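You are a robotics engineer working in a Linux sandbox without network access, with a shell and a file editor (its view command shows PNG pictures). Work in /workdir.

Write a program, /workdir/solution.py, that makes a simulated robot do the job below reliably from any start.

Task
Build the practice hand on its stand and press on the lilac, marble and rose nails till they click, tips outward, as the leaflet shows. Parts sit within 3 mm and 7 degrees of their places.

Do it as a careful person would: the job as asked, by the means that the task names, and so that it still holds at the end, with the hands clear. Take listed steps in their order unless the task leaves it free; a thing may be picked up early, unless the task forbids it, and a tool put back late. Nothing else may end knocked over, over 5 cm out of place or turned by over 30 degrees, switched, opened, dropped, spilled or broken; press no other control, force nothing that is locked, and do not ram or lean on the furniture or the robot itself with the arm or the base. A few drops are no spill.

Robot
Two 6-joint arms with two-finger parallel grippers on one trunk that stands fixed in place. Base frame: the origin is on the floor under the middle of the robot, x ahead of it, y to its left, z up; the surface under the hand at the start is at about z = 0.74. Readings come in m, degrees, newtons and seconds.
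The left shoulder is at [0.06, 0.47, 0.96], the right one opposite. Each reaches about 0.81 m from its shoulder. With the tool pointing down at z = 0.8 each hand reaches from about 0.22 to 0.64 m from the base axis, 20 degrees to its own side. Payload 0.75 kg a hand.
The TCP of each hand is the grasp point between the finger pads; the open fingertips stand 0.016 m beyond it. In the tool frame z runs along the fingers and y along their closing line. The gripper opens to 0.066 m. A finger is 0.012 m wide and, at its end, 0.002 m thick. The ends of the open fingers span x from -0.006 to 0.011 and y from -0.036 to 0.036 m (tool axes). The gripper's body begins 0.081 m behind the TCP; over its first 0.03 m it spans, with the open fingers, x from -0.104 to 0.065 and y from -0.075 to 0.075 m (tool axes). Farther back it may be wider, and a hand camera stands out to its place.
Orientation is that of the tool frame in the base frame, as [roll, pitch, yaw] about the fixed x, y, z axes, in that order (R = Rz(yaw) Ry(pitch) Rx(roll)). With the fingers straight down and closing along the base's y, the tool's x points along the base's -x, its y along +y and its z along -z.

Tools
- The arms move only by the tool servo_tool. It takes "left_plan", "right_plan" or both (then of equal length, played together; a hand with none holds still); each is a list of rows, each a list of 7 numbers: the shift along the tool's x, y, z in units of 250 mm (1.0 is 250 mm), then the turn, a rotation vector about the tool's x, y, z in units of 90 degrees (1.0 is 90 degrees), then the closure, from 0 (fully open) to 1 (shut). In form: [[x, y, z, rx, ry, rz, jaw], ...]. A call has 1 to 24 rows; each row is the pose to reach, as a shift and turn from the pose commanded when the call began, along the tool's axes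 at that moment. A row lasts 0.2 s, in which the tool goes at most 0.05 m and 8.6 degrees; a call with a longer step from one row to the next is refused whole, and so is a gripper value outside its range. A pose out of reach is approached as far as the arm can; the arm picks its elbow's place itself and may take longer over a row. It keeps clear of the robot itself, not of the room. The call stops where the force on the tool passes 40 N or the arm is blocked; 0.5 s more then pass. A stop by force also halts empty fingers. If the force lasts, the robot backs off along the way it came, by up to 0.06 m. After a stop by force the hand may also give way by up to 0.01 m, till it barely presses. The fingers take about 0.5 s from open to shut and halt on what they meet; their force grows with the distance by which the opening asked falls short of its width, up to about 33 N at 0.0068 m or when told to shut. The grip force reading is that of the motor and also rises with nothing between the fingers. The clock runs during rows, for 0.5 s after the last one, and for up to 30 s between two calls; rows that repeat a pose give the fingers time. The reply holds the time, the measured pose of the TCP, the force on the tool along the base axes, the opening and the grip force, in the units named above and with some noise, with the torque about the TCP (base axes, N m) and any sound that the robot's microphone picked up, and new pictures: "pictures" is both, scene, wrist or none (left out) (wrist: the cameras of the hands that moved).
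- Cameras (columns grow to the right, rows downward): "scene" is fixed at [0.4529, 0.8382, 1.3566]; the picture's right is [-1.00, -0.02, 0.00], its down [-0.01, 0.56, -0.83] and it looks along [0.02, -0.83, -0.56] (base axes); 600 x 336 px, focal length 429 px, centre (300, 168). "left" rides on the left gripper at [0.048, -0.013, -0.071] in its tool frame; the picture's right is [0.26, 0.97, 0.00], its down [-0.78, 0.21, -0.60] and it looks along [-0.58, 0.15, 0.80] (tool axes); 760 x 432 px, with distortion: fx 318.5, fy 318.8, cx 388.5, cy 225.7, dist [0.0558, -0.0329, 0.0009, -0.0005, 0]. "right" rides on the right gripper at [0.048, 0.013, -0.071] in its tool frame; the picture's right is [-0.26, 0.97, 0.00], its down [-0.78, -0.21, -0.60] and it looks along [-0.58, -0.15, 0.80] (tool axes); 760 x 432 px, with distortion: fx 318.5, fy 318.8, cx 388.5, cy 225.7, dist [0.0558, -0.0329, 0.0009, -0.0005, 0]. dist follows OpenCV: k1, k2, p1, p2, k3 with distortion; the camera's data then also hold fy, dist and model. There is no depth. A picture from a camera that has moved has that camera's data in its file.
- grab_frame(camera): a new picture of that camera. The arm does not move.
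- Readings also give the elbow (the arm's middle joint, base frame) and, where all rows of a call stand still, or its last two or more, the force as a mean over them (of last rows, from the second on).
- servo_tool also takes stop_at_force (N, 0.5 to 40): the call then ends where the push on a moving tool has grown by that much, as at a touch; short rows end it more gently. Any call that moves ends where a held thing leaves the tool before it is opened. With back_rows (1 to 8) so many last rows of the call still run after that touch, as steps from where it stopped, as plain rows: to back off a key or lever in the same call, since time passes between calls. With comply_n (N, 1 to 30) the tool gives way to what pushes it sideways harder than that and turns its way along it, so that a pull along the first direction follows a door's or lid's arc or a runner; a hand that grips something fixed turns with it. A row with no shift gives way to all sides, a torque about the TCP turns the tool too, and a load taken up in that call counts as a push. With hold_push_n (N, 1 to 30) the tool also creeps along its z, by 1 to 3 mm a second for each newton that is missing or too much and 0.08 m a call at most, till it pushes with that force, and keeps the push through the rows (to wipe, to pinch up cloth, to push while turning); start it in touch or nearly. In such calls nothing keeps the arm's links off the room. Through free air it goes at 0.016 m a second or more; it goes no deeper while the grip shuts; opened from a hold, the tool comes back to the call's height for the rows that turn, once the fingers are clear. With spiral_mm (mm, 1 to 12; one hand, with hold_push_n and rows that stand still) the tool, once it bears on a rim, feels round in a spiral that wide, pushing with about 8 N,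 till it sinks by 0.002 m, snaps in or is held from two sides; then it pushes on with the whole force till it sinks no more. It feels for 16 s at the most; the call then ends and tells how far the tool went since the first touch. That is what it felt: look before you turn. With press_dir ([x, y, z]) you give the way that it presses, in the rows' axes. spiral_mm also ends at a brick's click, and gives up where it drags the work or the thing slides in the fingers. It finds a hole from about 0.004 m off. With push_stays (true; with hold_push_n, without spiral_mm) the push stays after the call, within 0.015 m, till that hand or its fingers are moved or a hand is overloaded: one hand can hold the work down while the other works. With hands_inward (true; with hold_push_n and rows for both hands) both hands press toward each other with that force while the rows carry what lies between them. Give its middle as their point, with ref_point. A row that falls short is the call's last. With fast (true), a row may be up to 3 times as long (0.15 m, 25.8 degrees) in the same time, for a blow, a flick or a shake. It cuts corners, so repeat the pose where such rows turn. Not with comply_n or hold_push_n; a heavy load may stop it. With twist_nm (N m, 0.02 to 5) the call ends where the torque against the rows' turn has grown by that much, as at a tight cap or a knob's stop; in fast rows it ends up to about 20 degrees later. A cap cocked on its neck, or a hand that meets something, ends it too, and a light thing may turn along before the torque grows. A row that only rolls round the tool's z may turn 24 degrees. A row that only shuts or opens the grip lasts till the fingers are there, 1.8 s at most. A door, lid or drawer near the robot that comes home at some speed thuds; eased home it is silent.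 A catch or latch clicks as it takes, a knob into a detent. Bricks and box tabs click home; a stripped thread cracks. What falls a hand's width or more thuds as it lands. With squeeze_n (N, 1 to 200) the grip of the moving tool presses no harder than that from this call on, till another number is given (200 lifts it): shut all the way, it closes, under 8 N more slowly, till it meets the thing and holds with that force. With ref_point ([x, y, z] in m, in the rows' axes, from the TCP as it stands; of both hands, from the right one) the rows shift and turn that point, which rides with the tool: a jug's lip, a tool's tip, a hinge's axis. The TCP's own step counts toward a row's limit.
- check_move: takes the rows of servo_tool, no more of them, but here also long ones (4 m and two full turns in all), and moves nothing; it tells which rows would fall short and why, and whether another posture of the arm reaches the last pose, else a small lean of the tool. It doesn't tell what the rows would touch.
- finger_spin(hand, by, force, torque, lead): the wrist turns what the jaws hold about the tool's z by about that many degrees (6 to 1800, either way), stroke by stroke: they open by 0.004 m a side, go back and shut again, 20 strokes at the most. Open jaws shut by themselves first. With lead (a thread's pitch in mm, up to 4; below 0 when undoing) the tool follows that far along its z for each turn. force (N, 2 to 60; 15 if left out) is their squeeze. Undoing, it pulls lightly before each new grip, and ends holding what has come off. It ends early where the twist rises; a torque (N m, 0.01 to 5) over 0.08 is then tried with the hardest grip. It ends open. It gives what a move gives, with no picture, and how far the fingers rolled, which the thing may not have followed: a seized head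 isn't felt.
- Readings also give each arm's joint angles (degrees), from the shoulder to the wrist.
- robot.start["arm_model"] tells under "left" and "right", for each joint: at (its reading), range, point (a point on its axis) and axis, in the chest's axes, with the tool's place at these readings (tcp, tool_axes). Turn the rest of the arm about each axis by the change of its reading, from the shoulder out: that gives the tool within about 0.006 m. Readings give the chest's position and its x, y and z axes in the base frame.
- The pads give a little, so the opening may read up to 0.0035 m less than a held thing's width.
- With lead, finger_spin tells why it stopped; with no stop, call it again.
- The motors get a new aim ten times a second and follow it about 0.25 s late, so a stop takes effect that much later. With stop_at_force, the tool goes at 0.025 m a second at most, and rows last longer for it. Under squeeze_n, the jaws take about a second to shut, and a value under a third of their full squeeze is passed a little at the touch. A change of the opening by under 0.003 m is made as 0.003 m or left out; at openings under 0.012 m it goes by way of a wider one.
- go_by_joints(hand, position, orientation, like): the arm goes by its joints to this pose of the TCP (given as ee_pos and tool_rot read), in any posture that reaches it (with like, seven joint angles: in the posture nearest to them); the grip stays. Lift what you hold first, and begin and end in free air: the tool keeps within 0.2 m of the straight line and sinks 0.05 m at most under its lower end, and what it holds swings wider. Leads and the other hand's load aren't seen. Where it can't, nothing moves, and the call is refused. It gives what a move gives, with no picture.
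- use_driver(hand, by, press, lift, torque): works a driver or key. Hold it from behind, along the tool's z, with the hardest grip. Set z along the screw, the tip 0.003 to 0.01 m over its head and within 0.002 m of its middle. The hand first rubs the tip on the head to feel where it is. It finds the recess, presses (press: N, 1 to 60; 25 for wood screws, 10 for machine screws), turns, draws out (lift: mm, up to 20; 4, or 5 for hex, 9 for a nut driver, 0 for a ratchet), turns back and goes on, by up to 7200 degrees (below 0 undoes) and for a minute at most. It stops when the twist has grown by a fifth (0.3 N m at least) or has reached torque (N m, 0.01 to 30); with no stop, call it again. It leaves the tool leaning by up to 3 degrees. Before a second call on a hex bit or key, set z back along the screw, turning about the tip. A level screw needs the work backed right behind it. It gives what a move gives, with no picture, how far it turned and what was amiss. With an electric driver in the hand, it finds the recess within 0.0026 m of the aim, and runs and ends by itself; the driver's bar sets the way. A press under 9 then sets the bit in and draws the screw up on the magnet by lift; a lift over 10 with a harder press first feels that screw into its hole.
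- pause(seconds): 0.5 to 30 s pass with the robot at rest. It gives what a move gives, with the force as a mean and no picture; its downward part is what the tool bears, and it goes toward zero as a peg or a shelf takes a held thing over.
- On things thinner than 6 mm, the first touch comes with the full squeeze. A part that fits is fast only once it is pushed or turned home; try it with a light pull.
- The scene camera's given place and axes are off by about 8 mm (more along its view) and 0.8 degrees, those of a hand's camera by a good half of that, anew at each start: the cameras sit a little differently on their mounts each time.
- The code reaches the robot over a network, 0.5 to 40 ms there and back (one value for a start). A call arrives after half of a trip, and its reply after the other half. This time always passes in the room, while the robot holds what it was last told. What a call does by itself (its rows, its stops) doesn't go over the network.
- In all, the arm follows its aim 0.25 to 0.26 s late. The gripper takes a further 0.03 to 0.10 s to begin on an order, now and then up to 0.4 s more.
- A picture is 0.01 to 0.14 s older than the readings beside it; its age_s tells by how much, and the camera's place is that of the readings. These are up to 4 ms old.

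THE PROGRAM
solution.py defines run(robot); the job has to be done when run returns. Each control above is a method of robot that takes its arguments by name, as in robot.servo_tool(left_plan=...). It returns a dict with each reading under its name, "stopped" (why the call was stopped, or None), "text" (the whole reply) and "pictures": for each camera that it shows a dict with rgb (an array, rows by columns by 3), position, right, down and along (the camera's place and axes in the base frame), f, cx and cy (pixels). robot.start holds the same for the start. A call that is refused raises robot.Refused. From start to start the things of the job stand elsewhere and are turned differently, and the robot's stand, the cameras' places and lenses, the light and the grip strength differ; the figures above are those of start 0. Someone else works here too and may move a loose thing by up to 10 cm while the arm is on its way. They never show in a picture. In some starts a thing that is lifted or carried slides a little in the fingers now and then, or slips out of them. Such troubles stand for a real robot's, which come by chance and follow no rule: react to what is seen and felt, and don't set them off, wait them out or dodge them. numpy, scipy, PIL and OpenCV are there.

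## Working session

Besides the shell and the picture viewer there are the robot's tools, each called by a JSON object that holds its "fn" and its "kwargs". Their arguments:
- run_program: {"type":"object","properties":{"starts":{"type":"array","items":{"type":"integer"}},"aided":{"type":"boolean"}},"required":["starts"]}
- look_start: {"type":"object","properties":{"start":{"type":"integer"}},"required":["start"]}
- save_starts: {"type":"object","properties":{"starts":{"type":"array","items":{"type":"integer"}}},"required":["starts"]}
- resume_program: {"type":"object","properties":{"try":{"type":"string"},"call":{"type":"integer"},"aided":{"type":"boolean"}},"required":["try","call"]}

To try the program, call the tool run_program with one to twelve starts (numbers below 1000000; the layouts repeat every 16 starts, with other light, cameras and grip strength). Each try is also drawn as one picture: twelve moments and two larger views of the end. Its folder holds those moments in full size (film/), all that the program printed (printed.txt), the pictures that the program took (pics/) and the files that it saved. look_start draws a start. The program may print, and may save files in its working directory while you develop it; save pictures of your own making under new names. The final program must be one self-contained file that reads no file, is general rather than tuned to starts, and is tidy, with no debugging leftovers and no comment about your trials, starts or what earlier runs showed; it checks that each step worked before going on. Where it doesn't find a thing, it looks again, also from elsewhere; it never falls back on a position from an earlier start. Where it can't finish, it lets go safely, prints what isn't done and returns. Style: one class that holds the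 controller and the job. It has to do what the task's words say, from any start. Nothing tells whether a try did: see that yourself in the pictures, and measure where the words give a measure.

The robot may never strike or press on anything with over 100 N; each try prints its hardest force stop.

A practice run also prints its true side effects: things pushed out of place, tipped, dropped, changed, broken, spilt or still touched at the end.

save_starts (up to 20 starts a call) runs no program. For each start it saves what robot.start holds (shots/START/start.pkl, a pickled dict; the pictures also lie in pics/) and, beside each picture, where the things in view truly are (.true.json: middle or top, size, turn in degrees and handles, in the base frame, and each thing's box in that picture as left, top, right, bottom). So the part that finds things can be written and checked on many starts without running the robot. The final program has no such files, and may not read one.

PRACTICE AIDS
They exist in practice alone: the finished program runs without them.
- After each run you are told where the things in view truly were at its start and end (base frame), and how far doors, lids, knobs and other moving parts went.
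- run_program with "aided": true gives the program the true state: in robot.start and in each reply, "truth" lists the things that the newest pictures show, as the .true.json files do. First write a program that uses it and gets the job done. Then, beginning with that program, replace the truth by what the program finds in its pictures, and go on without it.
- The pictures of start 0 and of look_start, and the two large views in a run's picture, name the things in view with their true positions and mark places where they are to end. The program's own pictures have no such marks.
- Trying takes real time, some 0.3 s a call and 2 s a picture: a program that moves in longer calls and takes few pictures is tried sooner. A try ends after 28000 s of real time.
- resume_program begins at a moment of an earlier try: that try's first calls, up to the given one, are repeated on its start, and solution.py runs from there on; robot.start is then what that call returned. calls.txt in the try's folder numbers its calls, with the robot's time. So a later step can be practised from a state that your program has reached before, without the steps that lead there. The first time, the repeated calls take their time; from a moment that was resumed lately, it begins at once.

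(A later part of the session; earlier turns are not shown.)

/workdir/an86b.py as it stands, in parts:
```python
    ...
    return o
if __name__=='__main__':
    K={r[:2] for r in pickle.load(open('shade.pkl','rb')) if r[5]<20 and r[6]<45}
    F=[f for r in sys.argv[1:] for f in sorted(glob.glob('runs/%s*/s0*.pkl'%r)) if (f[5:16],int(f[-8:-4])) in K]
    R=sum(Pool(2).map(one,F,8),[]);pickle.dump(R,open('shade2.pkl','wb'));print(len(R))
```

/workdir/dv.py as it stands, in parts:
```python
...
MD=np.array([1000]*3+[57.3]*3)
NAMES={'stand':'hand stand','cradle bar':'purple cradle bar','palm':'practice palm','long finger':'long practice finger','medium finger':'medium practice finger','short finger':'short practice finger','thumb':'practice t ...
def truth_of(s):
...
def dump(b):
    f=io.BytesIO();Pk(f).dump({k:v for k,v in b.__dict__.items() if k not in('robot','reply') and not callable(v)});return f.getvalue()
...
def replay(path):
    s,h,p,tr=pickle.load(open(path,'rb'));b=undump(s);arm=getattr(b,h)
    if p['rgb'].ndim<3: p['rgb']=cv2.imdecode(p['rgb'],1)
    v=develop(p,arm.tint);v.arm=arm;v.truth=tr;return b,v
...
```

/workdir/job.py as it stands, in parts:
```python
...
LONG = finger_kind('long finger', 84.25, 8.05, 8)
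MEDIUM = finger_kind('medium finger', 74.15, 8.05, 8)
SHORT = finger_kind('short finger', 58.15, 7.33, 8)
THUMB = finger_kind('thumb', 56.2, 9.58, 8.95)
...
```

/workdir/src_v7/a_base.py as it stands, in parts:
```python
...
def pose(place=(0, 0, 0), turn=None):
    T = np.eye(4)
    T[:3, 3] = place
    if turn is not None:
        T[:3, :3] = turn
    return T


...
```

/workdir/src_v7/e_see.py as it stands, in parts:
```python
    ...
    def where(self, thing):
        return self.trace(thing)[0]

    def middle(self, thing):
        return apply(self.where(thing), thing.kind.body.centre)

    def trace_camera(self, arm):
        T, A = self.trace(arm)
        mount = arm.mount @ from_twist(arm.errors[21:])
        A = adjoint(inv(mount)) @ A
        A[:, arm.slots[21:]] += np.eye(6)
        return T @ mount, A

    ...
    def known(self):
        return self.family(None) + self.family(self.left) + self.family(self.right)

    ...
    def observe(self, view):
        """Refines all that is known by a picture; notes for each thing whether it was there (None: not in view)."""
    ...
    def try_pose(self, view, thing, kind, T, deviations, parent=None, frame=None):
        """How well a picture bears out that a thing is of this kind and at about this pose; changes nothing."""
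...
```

```bash
cd /workdir && cat > an88.py <<'P'
from dv import *
from multiprocessing import Pool
FK=[LONG,MEDIUM,SHORT,THUMB]
def one(f):
    try: b,v=replay(f)
    except Exception: return []
    if v.arm.load or not v.truth: return []
    b.observe(v);cam=b.trace_camera(v.arm)[0];o=[]
    for t in b.known():
        if t.kind.group!='finger' or t.parent is not None or not t.seen or t.shown<.8 or b.where(t)[2,2]<.8: continue
        x=min([x for x in v.truth if 'practice' in x['name'] and 'palm' not in x['name']],key=lambda x:norm(b.middle(t)-x['centre']),default=None)
        if not x or norm(b.middle(t)-x['centre'])>.03: continue
        k=[NAMES[q.name] for q in FK].index(x['name']);eye=(inv(b.where(t))@cam)[:3,3]-t.kind.body.centre
        tr=[b.try_pose(v,t,q,t.T@pose(t.kind.body.centre-q.body.centre),q.doubt/2) for q in FK]
        o.append((f[5:16],int(f[-8:-4]),k,[q is t.kind for q in FK].index(True),norm(eye)*1e3,np.degrees(np.arcsin(abs(eye[1])/norm(eye))),min(r.shown for r in tr),np.array([r.score for r in tr])))
    return o
if __name__=='__main__':
    F=[f for r in sys.argv[1:] for f in sorted(glob.glob('runs/%s*/s0*.pkl'%r)) if int(f[-8:-4])<40]
    t0=time.time();R=sum(Pool(2).map(one,F,4),[]);pickle.dump(R,open('fk.pkl','wb'));print(len(R),time.time()-t0)
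    np.set_printoptions(precision=2)
    m=lambda r:r[7][r[2]]-np.delete(r[7],r[2]).max()
    for lab,c in (('near steep',lambda r:r[4]<300 and r[5]<30),('near slant',lambda r:r[4]<300 and r[5]>=30),('far steep',lambda r:r[4]>=300 and r[5]<30),('far slant',lambda r:r[4]>=300 and r[5]>=30)):
        s=np.array([m(r) for r in R if c(r) and r[6]>.9]);print(lab,len(s),np.percentile(s,[0,2,10,50,90]))
    for r in R:
        if m(r)<0 or r[2]!=r[3]: print(r[:4],'%.0f %.0f %.1f'%r[4:7],r[7])
P
python3 an88.py 053 066
```

```text
318 49.02265214920044
near steep 144 [0.01 0.04 0.08 0.15 0.29]
near slant 3 [0.08 0.08 0.09 0.11 0.31]
far steep 96 [0.01 0.03 0.05 0.13 0.25]
far slant 32 [-0.1  -0.06 -0.01  0.03  0.12]
('053_start64', 14, 1, 1) 319 7 0.7 [0.77 0.76 0.58 0.43]
('053_start66', 17, 2, 2) 511 44 1.1 [0.45 0.71 0.77 0.79]
('053_start68', 17, 1, 1) 514 46 0.8 [0.83 0.81 0.72 0.67]
('053_start73', 15, 1, 1) 323 42 1.1 [0.77 0.73 0.71 0.58]
('053_start77', 18, 2, 2) 523 63 1.2 [0.69 0.67 0.68 0.59]
('053_start78', 32, 1, 1) 405 68 1.0 [0.78 0.77 0.66 0.73]
('053_start78', 34, 1, 1) 321 68 1.0 [0.81 0.71 0.67 0.65]
('066_start81', 17, 1, 1) 375 22 0.7 [0.82 0.8  0.71 0.61]
('066_start82', 6, 2, 3) 373 4 1.0 [0.41 0.63 0.81 0.71]
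('066_start82', 9, 1, 0) 271 23 1.0 [0.8  0.87 0.69 0.61]
('066_start82', 9, 0, 1) 303 4 0.7 [0.76 0.77 0.56 0.47]
('066_start82', 9, 2, 3) 323 2 1.0 [0.4  0.61 0.82 0.71]
('066_start82', 11, 1, 0) 331 31 1.1 [0.81 0.82 0.67 0.6 ]
('066_start82', 11, 0, 1) 398 14 0.9 [0.72 0.67 0.56 0.51]
('066_start82', 14, 1, 0) 273 23 1.0 [0.8  0.87 0.75 0.61]
('066_start82', 14, 0, 1) 253 12 1.0 [0.76 0.75 0.54 0.3 ]
('066_start82', 17, 1, 0) 405 31 1.1 [0.71 0.81 0.63 0.57]
('066_start82', 17, 0, 1) 319 29 1.1 [0.74 0.72 0.59 0.46]
('066_start84', 14, 1, 0) 367 48 1.1 [0.74 0.74 0.49 0.54]
('066_start84', 17, 1, 0) 505 58 0.9 [0.73 0.72 0.62 0.56]
('066_start88', 17, 0, 0) 406 54 1.1 [0.8  0.81 0.73 0.58]
('066_start89', 15, 1, 1) 330 42 1.1 [0.77 0.77 0.71 0.58]
('066_start95', 9, 0, 1) 268 2 0.8 [0.85 0.75 0.48 0.4 ]
('066_start95', 11, 0, 1) 348 10 1.1 [0.85 0.77 0.62 0.65]
('066_start95', 14, 0, 1) 235 11 1.0 [0.88 0.8  0.73 0.46]
('066_start95', 17, 0, 1) 324 25 1.0 [0.84 0.72 0.6  0.57]
('066_start95', 31, 0, 1) 265 32 1.0 [0.87 0.79 0.7  0.53]
('066_start95', 37, 0, 1) 263 4 0.8 [0.86 0.73 0.57 0.34]
('066_start95', 39, 0, 1) 357 15 1.1 [0.84 0.75 0.65 0.64]
```

```bash
cd /workdir && wc -l src/*.py && cat build.sh ed.py && cat src/a_base.py src/b3_kinds.py src/b4_grips.py src/b5_steps.py
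```

```text
    75 src/a_base.py
   130 src/b1_shapes.py
   267 src/b2_pictures.py
    39 src/b3_kinds.py
    84 src/b4_grips.py
    41 src/b5_steps.py
    45 src/c_head.py
   251 src/d_arm.py
   289 src/e_see.py
   260 src/f_plan.py
   230 src/g_handle.py
   384 src/h_job.py
     2 src/z_run.py
  2097 total
#!/bin/bash
cd /workdir; python3 - <<'P'
import glob
parts=[open(f).read().rstrip('\n') for f in sorted(glob.glob('src/*.py'))]
out=parts[0]
for p in parts[1:]: out+=('\n\n' if p.startswith('    ') else '\n\n\n')+p
open('job.py','w').write(out+'\n')
P
import os;os.chdir('/workdir')
def sub(f,a,b):
    s=open('src/'+f).read();assert s.count(a)==1,(f,a,s.count(a));open('src/'+f,'w').write(s.replace(a,b))
def between(f,a,z,b):
    s=open('src/'+f).read();assert s.count(a)==1,(f,a,s.count(a));i=s.index(a);j=s.index(z,i+1) if z else len(s);open('src/'+f,'w').write(s[:i]+b+s[j:])
"""Builds the practice hand on its stand and presses the five nails on."""
from collections import Counter
from contextlib import suppress
from itertools import combinations, product
from operator import attrgetter
from types import SimpleNamespace as Bag

import cv2
import numpy as np
from numpy.linalg import inv, norm, solve
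from scipy.spatial import ConvexHull
from scipy.spatial.distance import cdist
from scipy.spatial.transform import Rotation
from scipy.special import expit

MM = 0.001
DEG = np.pi / 180
TABLE = 0.74


# ---------------------------------------------------------------- poses

def pose(place=(0, 0, 0), turn=None):
    T = np.eye(4)
    T[:3, 3] = place
    if turn is not None:
        T[:3, :3] = turn
    return T


def shift(x=0.0, y=0.0, z=0.0):
    """A shift given in millimetres."""
    return pose(np.array([x, y, z]) * MM)


def rotation(vector):
    return cv2.Rodrigues(np.array(vector, float))[0]


def spin(axis, degrees):
    return pose(turn=rotation(np.eye(3)['xyz'.index(axis)] * degrees * DEG))


def from_twist(v):
    return pose(v[:3], rotation(v[3:]))


def to_twist(T):
    return np.r_[T[:3, 3], Rotation.from_matrix(T[:3, :3]).as_rotvec()]


def adjoint(T):
    """Carries a twist from the frame T into the frame that T is given in."""
    R = T[:3, :3]
    return np.block([[R, np.cross(T[:3, 3], R.T).T], [np.zeros((3, 3)), R]])


def apply(T, points):
    return np.asarray(points) @ T[:3, :3].T + T[:3, 3]


def heading(T):
    return np.degrees(np.arctan2(T[1, 0], T[0, 0]))


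def above(T, mm):
    return shift(z=mm) @ T


def spread(mm, degrees):
    """Standard deviations of a twist from millimetres and degrees."""
    return np.r_[np.broadcast_to(mm, 3) * MM, np.broadcast_to(degrees, 3) * DEG]


DOWN = spin('y', 180)
# ---------------------------------------------------------------- the things

def kind_of(name, body, tones, grid, yaw_step, likeness, lies, doubt, variants=(), **more):
    """lies: height of the origin over the table (mm), first the likeliest; variants: poses that look much alike."""
    about = pose(body.centre)
    return Bag(name=name, body=body, tones=tones, grid=grid, yaw_step=yaw_step, likeness=likeness, lies=lies, doubt=doubt,
               variants=[about @ turn @ inv(about) for turn in variants], **more)


def finger_kind(name, length, half_width, half_height):
    return kind_of(name, finger_shape(length, half_width, half_height), ((SKIN, 0.75), (PALE, 0.25)), 2, 6, 0.45,
                   half_height + np.array([3, 0, 6]), spread((8, 8, 4), (6, 6, 6)),
                   [spin('y', roll) for roll in (90, -90, 180)], group='finger', length=length, width=2 * half_width + 0.5)


def nail_kind(name, tone):
    return kind_of(name, nail_shape(tone), ((tone, 1),), 1.5, 15, 0.55, [18, 0, 6], spread((6, 6, 9), (4, 4, 12)),
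                   [spin('z', 180)], group='nail', width=14.2)


ON_ITS_BACK = shift(z=2.65) @ spin('x', -6) @ spin('y', 180) @ shift(z=-2.65)
FLAT = spread((12, 12, 0.2), (0.1, 0.1, 5))
STAND = kind_of('stand', stand_shape(), ((WHITE, 1),), 4, 5, 0.4, [0], FLAT, [spin('z', a) for a in (90, 180, 270)], group='stand', width=36)
CRADLE = kind_of('cradle bar', cradle_shape(), ((PURPLE, 1),), 3, 5, 0.5, [4, 0, 6], spread((8, 8, 4), (7, 5, 6)),
                 [spin('z', 180)], group='cradle', width=23.5)
PALM = kind_of('palm', palm_shape(), ((SKIN, 1),), 3, 10, 0.5, [5, 0, 6], spread((8, 8, 3), (3, 3, 9)),
               [spin('z', a) for a in range(30, 360, 30)], group='palm', width=53.5)
LONG = finger_kind('long finger', 84.25, 8.05, 8)
MEDIUM = finger_kind('medium finger', 74.15, 8.05, 8)
SHORT = finger_kind('short finger', 58.15, 7.33, 8)
THUMB = finger_kind('thumb', 56.2, 9.58, 8.95)
MARBLE, LILAC, ROSY = nail_kind('marble nail', PALE), nail_kind('lilac nail', PURPLE), nail_kind('rose nail', ROSE)
POST = shape((box((-4, 4), (-8, 8), (-12, 0)), GREY))
POST_WITH_NAIL = shape((box((-9, 9), (-15, 15), (-12, 6)), GREY))
KINDS = STAND, CRADLE, PALM, LONG, MEDIUM, MEDIUM, SHORT, THUMB, MARBLE, MARBLE, LILAC, LILAC, ROSY


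def kinds_like(kind):
    return list({other.name: other for other in KINDS if other.group == kind.group}.values())
# ---------------------------------------------------------------- the gripper's shape and its grips (mm)

TIP = shift(3, 0, 16)
PAD_BEYOND_TIP = 1.7
WRIST = np.array([0, 0, -0.2])
# rail, jaw roots, motor, bracket, camera and wrist
BLOCKS = (((-20, 30), (-75, 75), (-104, -77)), ((-33, 30), (-45, 45), (-77, -45)), ((-35, 20), (-24, 24), (-140, -104)),
          ((-108, -35), (-26, 26), (-142, -96)), ((30, 66), (-27, 27), (-98, -70)), ((-36, 36), (-36, 36), (-220, -140)))
HOUSING = np.vstack([box(*(np.linspace(low, high, 2 + (high - low) // 26) for low, high in block)) for block in BLOCKS]) * MM
BLADE = np.array([(x, y, z) for z, left, right, inner, outer in
                  (np.array([16, -1.9, 8, 0, 1.75]) + share * np.array([-58, -20.7, 11.5, 5.6, 25]) for share in np.linspace(0, 1, 14) ** 2)
                  for x in np.linspace(left, right, 5) for y in (inner, outer)]) * MM


def jaw_points(width):
    return np.vstack([(BLADE + (0, width * MM / 2, 0)) * (1, side, 1) for side in (1, -1)])


def lowest_corner(tool):
    """The point of the fingertips, in the tool frame, that first meets a level surface."""
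    return apply(TIP, np.array([-5 * np.clip(tool[2, 0] / 0.15, -1, 1), 0, PAD_BEYOND_TIP]) * MM)


OTHER_HAND = shape(*[(box(*(np.add(span, (-8, 8)) for span in block)), DARK) for block in BLOCKS], (jaw_points(28) / MM, DARK))


def distance_to(body, points):
    """How far points, given in the body's frame, at least lie outside it."""
    return np.maximum.reduceat(points @ body.planes[:, :3].T + body.planes[:, 3], body.first, axis=1).min()


def leaning(x, y, z, yaw, lean):
    """The tool's pose with the fingertips at a point, at a heading and leant towards its camera."""
    return shift(x, y, z) @ spin('z', yaw) @ spin('y', -lean) @ DOWN @ inv(TIP)


def grips_at(spots, watched=(0, 0, 0), askew=False):
    """Tool poses in a part's frame for spots (x, y, z of the fingertips, heading, cost), flipped and leant.

    A grip costs more if the camera faces away from the watched point. Askew grips only serve to bring a part nearer.
    """
    grips = []
    for (x, y, z, yaw, cost), flip, lean in product(spots, (0, 180), range(-48, 49, 8)):
        T = leaning(x, y, z + 5 * abs(np.sin(lean * DEG)), yaw + flip, lean)
        blind = apply(inv(T), np.array(watched) * MM)[0] > 20 * MM
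        grips.append(Bag(T=T, cost=cost + (lean / 20) ** 2 + 2 * blind, crowding=0, askew=askew))
    return grips


def grips_for(kind):
    if kind is STAND:
        return grips_at([(-10, 21, 28, 90, 0), (-10, 21, 28, 0, 0)], (-10, 21, 28))
    if kind is CRADLE:
        return grips_at([(126 * np.sin(a * DEG), 120 - 126 * np.cos(a * DEG), 5, a, (a / 8) ** 2) for a in (0, 7, -7, 14, -14)])
    if kind is PALM:
        return grips_at([(0.5, 51, 7, 90, 0)])
    if kind.group == 'nail':
        return nail_grips([(0, 4, -1, 90, 0)]) + grips_at([(0, 0, -1, 90 + a, 12) for a in (25, -25)], askew=True)
    spots = [(0, -y, z, 90, ((y - 28) / 12) ** 2 + cost) for y in np.arange(22, kind.length - 22, 9) for z, cost in ((-4, 0), (-1.5, 4))]
    return grips_at(spots, (0, 16, 0)) + grips_at([(0, -28, -4, 90 + a, abs(a) / 2) for a in (20, -20, 40, -40)], askew=True)


def slant_costs(grips):
    """Slanting pads touch the surface with a corner only, and slide over a nail that lies flat on it."""
    return np.array([(np.arccos(-grip.T[2, 2].clip(-1)) / (7 * DEG)) ** 2 for grip in grips])


def nail_grips(spots):
    """Leaning out over the nail's tip leaves room for the hand that holds the palm."""
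    grips = grips_at(spots, (0, 40, 0))
    for grip in grips:
        grip.crowding = np.clip(26 - np.arcsin(grip.T[1, 2]) / DEG, 0, 30) / 3
    return grips


for _kind in KINDS:
    _kind.grips = grips_for(_kind)
ROOT_GRIPS = grips_at([(0, -7, -4, 90, 0)], (0, -30, 0))
# a nail on its back is taken at a slant and swung round till it hangs root down, past upright, from where it falls over
FLIP_TAKE = Bag(T=leaning(0, 9, 3.5, 270, -43), cost=0, askew=False)
FLIP_ENDS = [Bag(T=leaning(0, 8, 6.5, 90, lean), cost=cost) for lean, cost in ((58, 0), (56, 1), (53.5, 6))]
NAIL_PRESSES = nail_grips([(0, 0, 0, 90 + a, abs(a) / 15) for a in (0, 35, -35, 60, -60)])
PALM_HOLDS = grips_at([(x, y, 24.1 + PAD_BEYOND_TIP, yaw, 0) for yaw in range(0, 180, 20)
                       for x, y in ((0, -42), (20, -38), (-20, -38), (0, -22), (24, -14), (-20, -18), (0, 0))], (0, -15, 24))
# ---------------------------------------------------------------- the leaflet's steps (mm)

def finger_seat(angle):
    return shift(0, 22.9, 12) @ spin('z', angle) @ shift(y=-88.3)


def nail_seat(finger):
    return shift(0, 5.1 - finger.length, 2.8)


FINGER_PLAY = spread((0.1, 0.5, 0.1), (0.1, 0.3, 1.5))
NAIL_TOP = np.array([0, 2.7, 5.2]) * MM
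# how far over its seat a nail lies before it has clicked, and where it is let go
NAIL_PROUD = 1.5
NAIL_RELEASE = np.array([0, -0.7, 4])

# name, kind of part, what it goes on, its seat in the frame of that
STEPS = (
    ('cradle bar', CRADLE, 'stand', shift(-10, -68.2, 8.8)),
    ('palm', PALM, 'stand', shift(-10.3, 27.8, 23.0)),
    ('middle finger', LONG, 'palm', finger_seat(7)),
    ('index finger', MEDIUM, 'palm', finger_seat(21)),
    ('ring finger', MEDIUM, 'palm', finger_seat(-7)),
    ('little finger', SHORT, 'palm', finger_seat(-21)),
    ('thumb', THUMB, 'palm', shift(47.3, -18.6, 12) @ spin('z', 52)),
    ('middle nail', MARBLE, 'middle finger', nail_seat(LONG)),
    ('ring nail', MARBLE, 'ring finger', nail_seat(MEDIUM)),
    ('index nail', LILAC, 'index finger', nail_seat(MEDIUM)),
    ('little nail', LILAC, 'little finger', nail_seat(SHORT)),
    ('thumb nail', ROSY, 'thumb', nail_seat(THUMB)),
)

# out: the way that a part comes off; depth: how far it engages; point: where it engages; way: stations before the seat;
# play: how loosely it sits
FITS = {
    'cradle': Bag(out=np.array([0, 0, 1]), depth=8.3, point=(0, 0, 0), way=((0, 0, 28), (0, 0, 13)), play=spread(0.4, 0.5)),
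    'palm': Bag(out=np.array([0, 0, 1]), depth=14.5, point=(0, -7, 0), way=((0, 0, 34), (0, 0, 19)), play=spread(0.4, (0.5, 0.5, 1))),
    'finger': Bag(out=np.array([0, -1, 0]), depth=17.3, point=(0, 17, 0), way=((0, -25, 18), (0, -22, 3)),
                  play=spread((0.4, 2, 0.4), (0.5, 1.5, 1.5))),
    'nail': Bag(out=np.array([0, 0, 1]), depth=1, point=(0, 0, 0), way=((0, -2, 22), (0, -1, 9)), play=spread(1, 2)),
}
```

```bash
cd /workdir && cat src/c_head.py src/d_arm.py
```

```text
# ---------------------------------------------------------------- the robot

JOINTS = [0, 1, 3, 4, 5, 6]
REACH = 0.590
STIFFNESS = np.array([3, 3.3, 6.6, 0.4, 1.0, 0.14]) / DEG
JITTER = np.array([0.06, 0.14, 0.2, 0.17, 0.2, 0.15]) * DEG
WOBBLE = spread(0.5, 0.2)
ARM_SPREAD = np.r_[np.array([2, 1.5, 1.5, 3, 3, 3]) * DEG, spread(2, 0.5), 0.03, 0.03, 0.03, WOBBLE, spread(5, 0.5)]
MODEL_SPREAD = spread(0.1, 0.1)
TOUCH = 7
# the front and the top of the robot's own platform, which the hands keep clear of
PLATFORM = np.array([0.185, 0.85])
PRESS_DEPTH = 35
RELAY_COST = 8
SCORE, COST = attrgetter('score'), attrgetter('cost')
# x, y on the arm's own side, distance, heading and pitch of the first looks
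SURVEY = ((0.46, 0.03, 0.28, -45, 5), (0.44, 0.21, 0.30, 0, -20), (0.54, 0.21, 0.28, -10, -10),
          (0.43, 0.29, 0.27, -75, -15), (0.45, 0.15, 0.26, 60, -10))
GROUPS = 'stand', 'palm', 'cradle', 'finger', 'nail'


class Setback(Exception):
    """A step did not work out and has to be begun again."""


class HandBuilder:
    def __init__(self, robot):
        self.robot = robot
        self.left, self.right = self.arms = self.make_arm('left', 1), self.make_arm('right', -1)
        self.things = [Bag(kind=kind, T=None, parent=None, last=None, seen=None, hit=0, best_hit=0, shown=0) for kind in KINDS]
        self.stand = self.things[0]
        end = 0
        for item, size in [(arm, len(ARM_SPREAD)) for arm in self.arms] + [(thing, 6) for thing in self.things]:
            item.slots = np.arange(end, end + size)
            end += size
        self.doubt = np.diag(np.r_[ARM_SPREAD, ARM_SPREAD, np.zeros(6 * len(KINDS))] ** 2)
        self.steps = {'stand': Bag(name='stand', thing=self.stand, on=None, done=True, failures=0)}
        for name, kind, on, seat in STEPS:
            self.steps[name] = Bag(name=name, kind=kind, on=self.steps[on], seat=seat, fit=FITS[kind.group],
                                   thing=None, done=False, failures=0)
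        self.table_edge = self.leaflet = None
        self.fixtures = []
        self.clicks = 0
        self.shunned = Counter()
        self.take_readings(robot.start)
    # ------------------------------------------------------------ arm model

    def make_arm(self, name, side):
        start = self.robot.start
        model = start['arm_model'][name]
        chest = np.array(start['chest position'])
        axes = np.array(model['axis'])[JOINTS]
        tool = Rotation.from_matrix(np.array(model['tool_axes']).T).as_matrix()
        camera = Rotation.from_matrix(np.array([[0.2564 * side, 0.9666, 0], [-0.7757, 0.2058 * side, -0.5967],
                                                [-0.5765, 0.1529 * side, 0.8026]]).T).as_matrix()
        return Bag(name=name, side=side, at=np.array(model['at'])[JOINTS] * DEG,
                   limits=np.array(model['range'])[JOINTS] * DEG, points=np.array(model['point'])[JOINTS] + chest,
                   axes=axes / norm(axes, axis=1)[:, None], tool=pose(model['tcp'] + chest, tool),
                   mount=pose((0.0483, -0.0126 * side, -0.0708), camera), errors=np.zeros(len(ARM_SPREAD)),
                   q=None, aim=None, jaw=0.0, push=0, load=None, tint=None)

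    def chain(self, arm, q):
        """The tool's pose as it is read at these joint angles, and its Jacobian in the base frame."""
        T, axes, points = np.eye(4), [], []
        for axis, point, angle in zip(arm.axes, arm.points, q - arm.at):
            axes.append(T[:3, :3] @ axis)
            points.append(apply(T, point))
            R = rotation(axis * angle)
            T = T @ pose(point - R @ point, R)
        T = T @ arm.tool
        axes = np.array(axes)
        return T, np.vstack([np.cross(axes, T[:3, 3] - np.array(points)).T, axes.T])

    def leverage(self, T, J):
        """How far each joint lifts the weight of the hand."""
        return J[2] + np.cross(J[3:].T, -0.12 * T[:3, 2])[:, 2]

    def error_basis(self, T, J):
        """How joint offsets, a tool offset, sag and local play move the true tool, as twists in its own frame."""
        own = np.kron(np.eye(2), T[:3, :3].T) @ J
        return np.c_[own, np.eye(6), (own * self.leverage(T, J))[:, [1, 2, 4]], np.eye(6), np.zeros((6, 6))]

    def true_chain(self, arm, q):
        T, J = self.chain(arm, q)
        return T @ from_twist(self.error_basis(T, J) @ arm.errors), J

    def tool(self, arm):
        return self.true_chain(arm, arm.q)[0]

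    def miss(self, T, goal):
        return np.r_[goal[:3, 3] - T[:3, 3], Rotation.from_matrix(goal[:3, :3] @ T[:3, :3].T).as_rotvec()]

    def joints_for(self, arm, goal, seed=None):
        """Joint angles that bring the true tool to the goal, or None."""
        wrist = apply(goal, WRIST) - arm.points[1]
        if norm(wrist) > REACH + 0.012:
            return None
        q = seed
        if q is None:
            bearing = np.arctan2(wrist[1], wrist[0])
            bend = np.arccos(min(norm(wrist) / 0.606, 0.99))
            q = np.array([-arm.side * bearing, np.pi / 2 - bend, 2 * bend, 0, np.pi / 2 - bend, 0])
            q[5] = to_twist(inv(self.chain(arm, q)[0]) @ goal)[5] * np.sign(arm.axes[5] @ arm.tool[:3, 2])
        for _ in range(25):
            T, J = self.true_chain(arm, q)
            error = self.miss(T, goal)
            if norm(error) < 2e-5:
                break
            step = solve(J.T @ J + 1e-5 * np.eye(6), J.T @ error)
            q = q + step * min(1, 0.4 / np.abs(step).max())
        else:
            return None
        if seed is None:
            q[5] = (q[5] + np.pi) % (2 * np.pi) - np.pi
        inside = np.all((q > arm.limits[:, 0] + 4 * DEG) & (q < arm.limits[:, 1] - 4 * DEG))
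        return q if inside and q[2] > 14 * DEG and q[4] > 10 * DEG else None

    def dead_band(self, arm, q):
        """Middle and half width of the range of (command - angle) within which friction holds each joint."""
        lever = -self.leverage(*self.chain(arm, q))
        middle = np.array([0, -0.03 - 2.95 * lever[1], -1.1 * lever[2], 0, 0, 0])
        half = np.array([0.13, 0.45 + 1.42 * lever[1], 0.45, 0.2, 0.25, 0.15])
        return middle * DEG, half * DEG

    # ------------------------------------------------------------ arm motion

    def take_readings(self, reply):
        self.reply = reply
        self.clicks += any(line.startswith('heard') and ('snap' in line or 'click' in line) for line in reply['text'].splitlines())
        for arm in self.arms:
            read = pose(reply[arm.name + '_ee_pos'],
                        Rotation.from_euler('xyz', reply[arm.name + '_tool_rot'], degrees=True).as_matrix())
            q = np.array(reply[arm.name + '_joint angles'])[JOINTS] * DEG
            T, J = self.chain(arm, q)
            weight = spread(0.1, 0.04) ** -2
            q += solve(J.T * weight @ J + np.eye(6) / (0.05 * DEG) ** 2, J.T * weight @ self.miss(T, read))
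            if arm.q is not None:
                self.forget_play(arm, np.exp(-norm(q - arm.q) / (40 * DEG)))
            arm.q = q
            arm.width = reply[arm.name + '_gripper_width'] / MM
            if arm.aim is None:
                arm.aim = arm.q + self.dead_band(arm, arm.q)[0]

    def send(self, arm, aims, **options):
        """Commands joint angles, one row each."""
        back = inv(self.chain(arm, arm.aim)[0])
        scale = np.repeat([0.25, np.pi / 2], 3)
        rows = [[*map(float, to_twist(back @ self.chain(arm, q)[0]) / scale), float(arm.jaw)] for q in aims]
        try:
            reply = self.robot.servo_tool(**{arm.name + '_plan': rows}, **options)
        except self.robot.Refused as refusal:
            raise Setback(f'a move was refused: {refusal}') from refusal
        self.take_readings(reply)
        arm.aim = arm.q if reply['stopped'] or 'out of reach' in reply['text'] else aims[-1]
        if arm.load and arm.jaw == 1 and (arm.width < 2 or 'left the tool' in (reply['stopped'] or '')):
            thing, arm.load = arm.load, None
            self.lose(thing)
            raise Setback(f'the {thing.kind.name} slipped out')
        if reply['stopped']:
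            raise Setback(f'the {arm.name} hand was stopped')
        return reply

    def drive(self, arm, path):
        """Runs through joint angles, adding to each command what friction takes from it; notes if it then bears on something."""
        self.relax(arm)
        before, way = arm.q, np.zeros(6)
        offset = arm.aim - arm.q - self.dead_band(arm, arm.q)[0]
        moved = np.abs(np.array(path) - arm.q).max(0) > 0.01 * DEG
        aims = []
        for q in path:
            way = np.where(np.abs(q - before) > 0.01 * DEG, np.sign(q - before), way)
            middle, half = self.dead_band(arm, q)
            if not aims:
                aims.append(arm.q + self.dead_band(arm, arm.q)[0] + offset + 0.8 * way * half)
            aims.append(q + middle + offset + way * half)
            before = q
        aims += [aims[-1]] * 2 + [before + middle + offset]
        aims = self.short_steps(arm, aims)
        while len(aims) > 24:
            self.send(arm, aims[:20])
            aims = aims[20:]
        push = self.send(arm, aims)[arm.name + '_ft_force'][2]
        if push > TOUCH:
            arm.push = push
        else:
            arm.aim = np.where(moved, arm.q + self.dead_band(arm, arm.q)[0], arm.aim)

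    def short_steps(self, arm, aims):
        """Splits rows that would go farther than a row may."""
        rows, last = [], arm.aim
        for q in aims:
            step = self.miss(self.chain(arm, last)[0], self.chain(arm, q)[0])
            n = int(max(norm(step[:3]) / 0.046, norm(step[3:]) / (8 * DEG))) + 1
            rows += [last + (q - last) * k / n for k in range(1, n + 1)]
            last = q
        return rows

    def straight(self, arm, q0, q1, step):
        """Joint angles along a straight line of the tool, in steps of so many millimetres."""
        T0, T1 = self.true_chain(arm, q0)[0], self.true_chain(arm, q1)[0]
        n = int(max(norm(T1[:3, 3] - T0[:3, 3]) / (step * MM), np.abs(q1 - q0).max() / (7 * DEG))) + 1
        path = []
        for share in np.arange(1, n) / n:
            q = q0 + (q1 - q0) * share
            T = self.true_chain(arm, q)[0]
            T[:3, 3] = T0[:3, 3] + (T1[:3, 3] - T0[:3, 3]) * share
            exact = self.joints_for(arm, T, q)
            path.append(q if exact is None else exact)
        return path + [q1]

    def move(self, arm, goal, step=6):
        """Moves the true tool straight to a pose."""
        q = self.joints_for(arm, goal, arm.q)
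        if q is None:
            raise Setback('out of reach')
        self.drive(arm, self.straight(arm, arm.q, q, step))

    def settle(self, arm, goal, point=(0, 0, 0), within=(0.5, 0.5, 1.0), frame=np.eye(3), tries=12):
        """Brings a point that rides with the tool to its place, to so many millimetres along the frame's axes.

        It goes no lower than where it touches something, and tells how far that is above the place (mm).
        """
        weight = 1 / spread(within, 1.5)
        turn = np.kron(np.eye(2), frame.T)
        raised = 0
        for _ in range(tries):
            if arm.push:
                self.relax(arm)
                raised = max(raised, (apply(self.tool(arm), point) - apply(goal, point))[2] / MM + 0.3)
            T, J = self.true_chain(arm, arm.q)
            error = self.miss(T, goal)
            error[:3] = apply(above(goal, raised), point) - apply(T, point)
            error = weight * (turn @ error)
            if np.abs(error).max() < 1:
                break
            J[:3] += np.cross(J[3:].T, T[:3, :3] @ point).T
            J = weight[:, None] * (turn @ J)
            options = []
            for count in range(1, 7):
                for chosen in map(list, combinations(range(6), count)):
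                    step = np.zeros(6)
                    step[chosen] = np.linalg.lstsq(J[:, chosen], error, rcond=None)[0]
                    options.append((norm(error - J @ step) ** 2 + norm(J[:, chosen] * JITTER[chosen]) ** 2, step))
            left, step = min(options, key=lambda option: option[0])
            if left > 0.9 * error @ error and np.abs(error).max() < 1.6:
                break
            self.drive(arm, [arm.q + step])
        if norm(apply(above(goal, raised), point) - apply(self.tool(arm), point)) > 6 * MM:
            raise Setback(f'the {arm.name} hand does not get to its place')
        return raised

    def press(self, arm, goal, point, force):
        """Bears down by so many newtons more with a point that rides with the tool, keeping it over its place."""
        T, J = self.true_chain(arm, arm.q)
        level = self.joints_for(arm, above(goal, (apply(T, point) - apply(goal, point))[2] / MM), arm.q)
        step = np.zeros(6) if level is None else 0.5 * (level - arm.q)
        kick = 0.5 * self.dead_band(arm, arm.q)[1] * np.sign(step) * (np.abs(step) > 0.05 * DEG)
        step += J.T @ np.r_[0, 0, -1, np.cross(T[:3, :3] @ point, (0, 0, -1))] * force / STIFFNESS
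        reply = self.send(arm, [arm.aim + step * k / 3 + kick for k in (1, 2, 3, 3, 3)] + [arm.aim + step])
        arm.push = max(reply[arm.name + '_ft_force'][2], 1)

    def bear_down(self, arm, goal, force, till=lambda: False):
        """Lowers the fingertips over their place till they bear on something with this force, or till told."""
        point = lowest_corner(goal)
        for _ in range(6 + force // 3):
            if arm.push > force - 1.5 or till():
                break
            if (apply(goal, point) - apply(self.tool(arm), point))[2] > 8 * MM:
                raise Setback(f'the {arm.name} hand finds nothing to press on')
            self.press(arm, goal, point, np.clip(0.7 * (force - arm.push), 2, 3 if arm.push < 4 else 6))

    def relax(self, arm):
        """Takes a push off without moving."""
        if arm.push:
            arm.push, step = 0, arm.q + self.dead_band(arm, arm.q)[0] - arm.aim
            self.send(arm, self.short_steps(arm, [arm.aim + step * k / 4 for k in (1, 2, 3, 4)]))

    def set_jaws(self, arm, width):
        """Opens the jaws to so many millimetres; 0 grips."""
        jaw = float(np.clip(1 - width / 66, 0, 1))
        if jaw != arm.jaw:
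            arm.jaw = jaw
            self.send(arm, [arm.aim], squeeze_n=200)
            if width == 0:
                self.send(arm, [arm.aim] * 2)

    def slacken(self, arm, force):
        """Squeezes with no more than this force till the jaws are set anew."""
        self.send(arm, [arm.aim] * 4, squeeze_n=force)

    def release(self, arm, width):
        """Opens from a slack grip, as the pads would flick a light part away from a hard one."""
        arm.load = None
        with suppress(Setback):
            self.slacken(arm, 2)
        self.set_jaws(arm, width)
```

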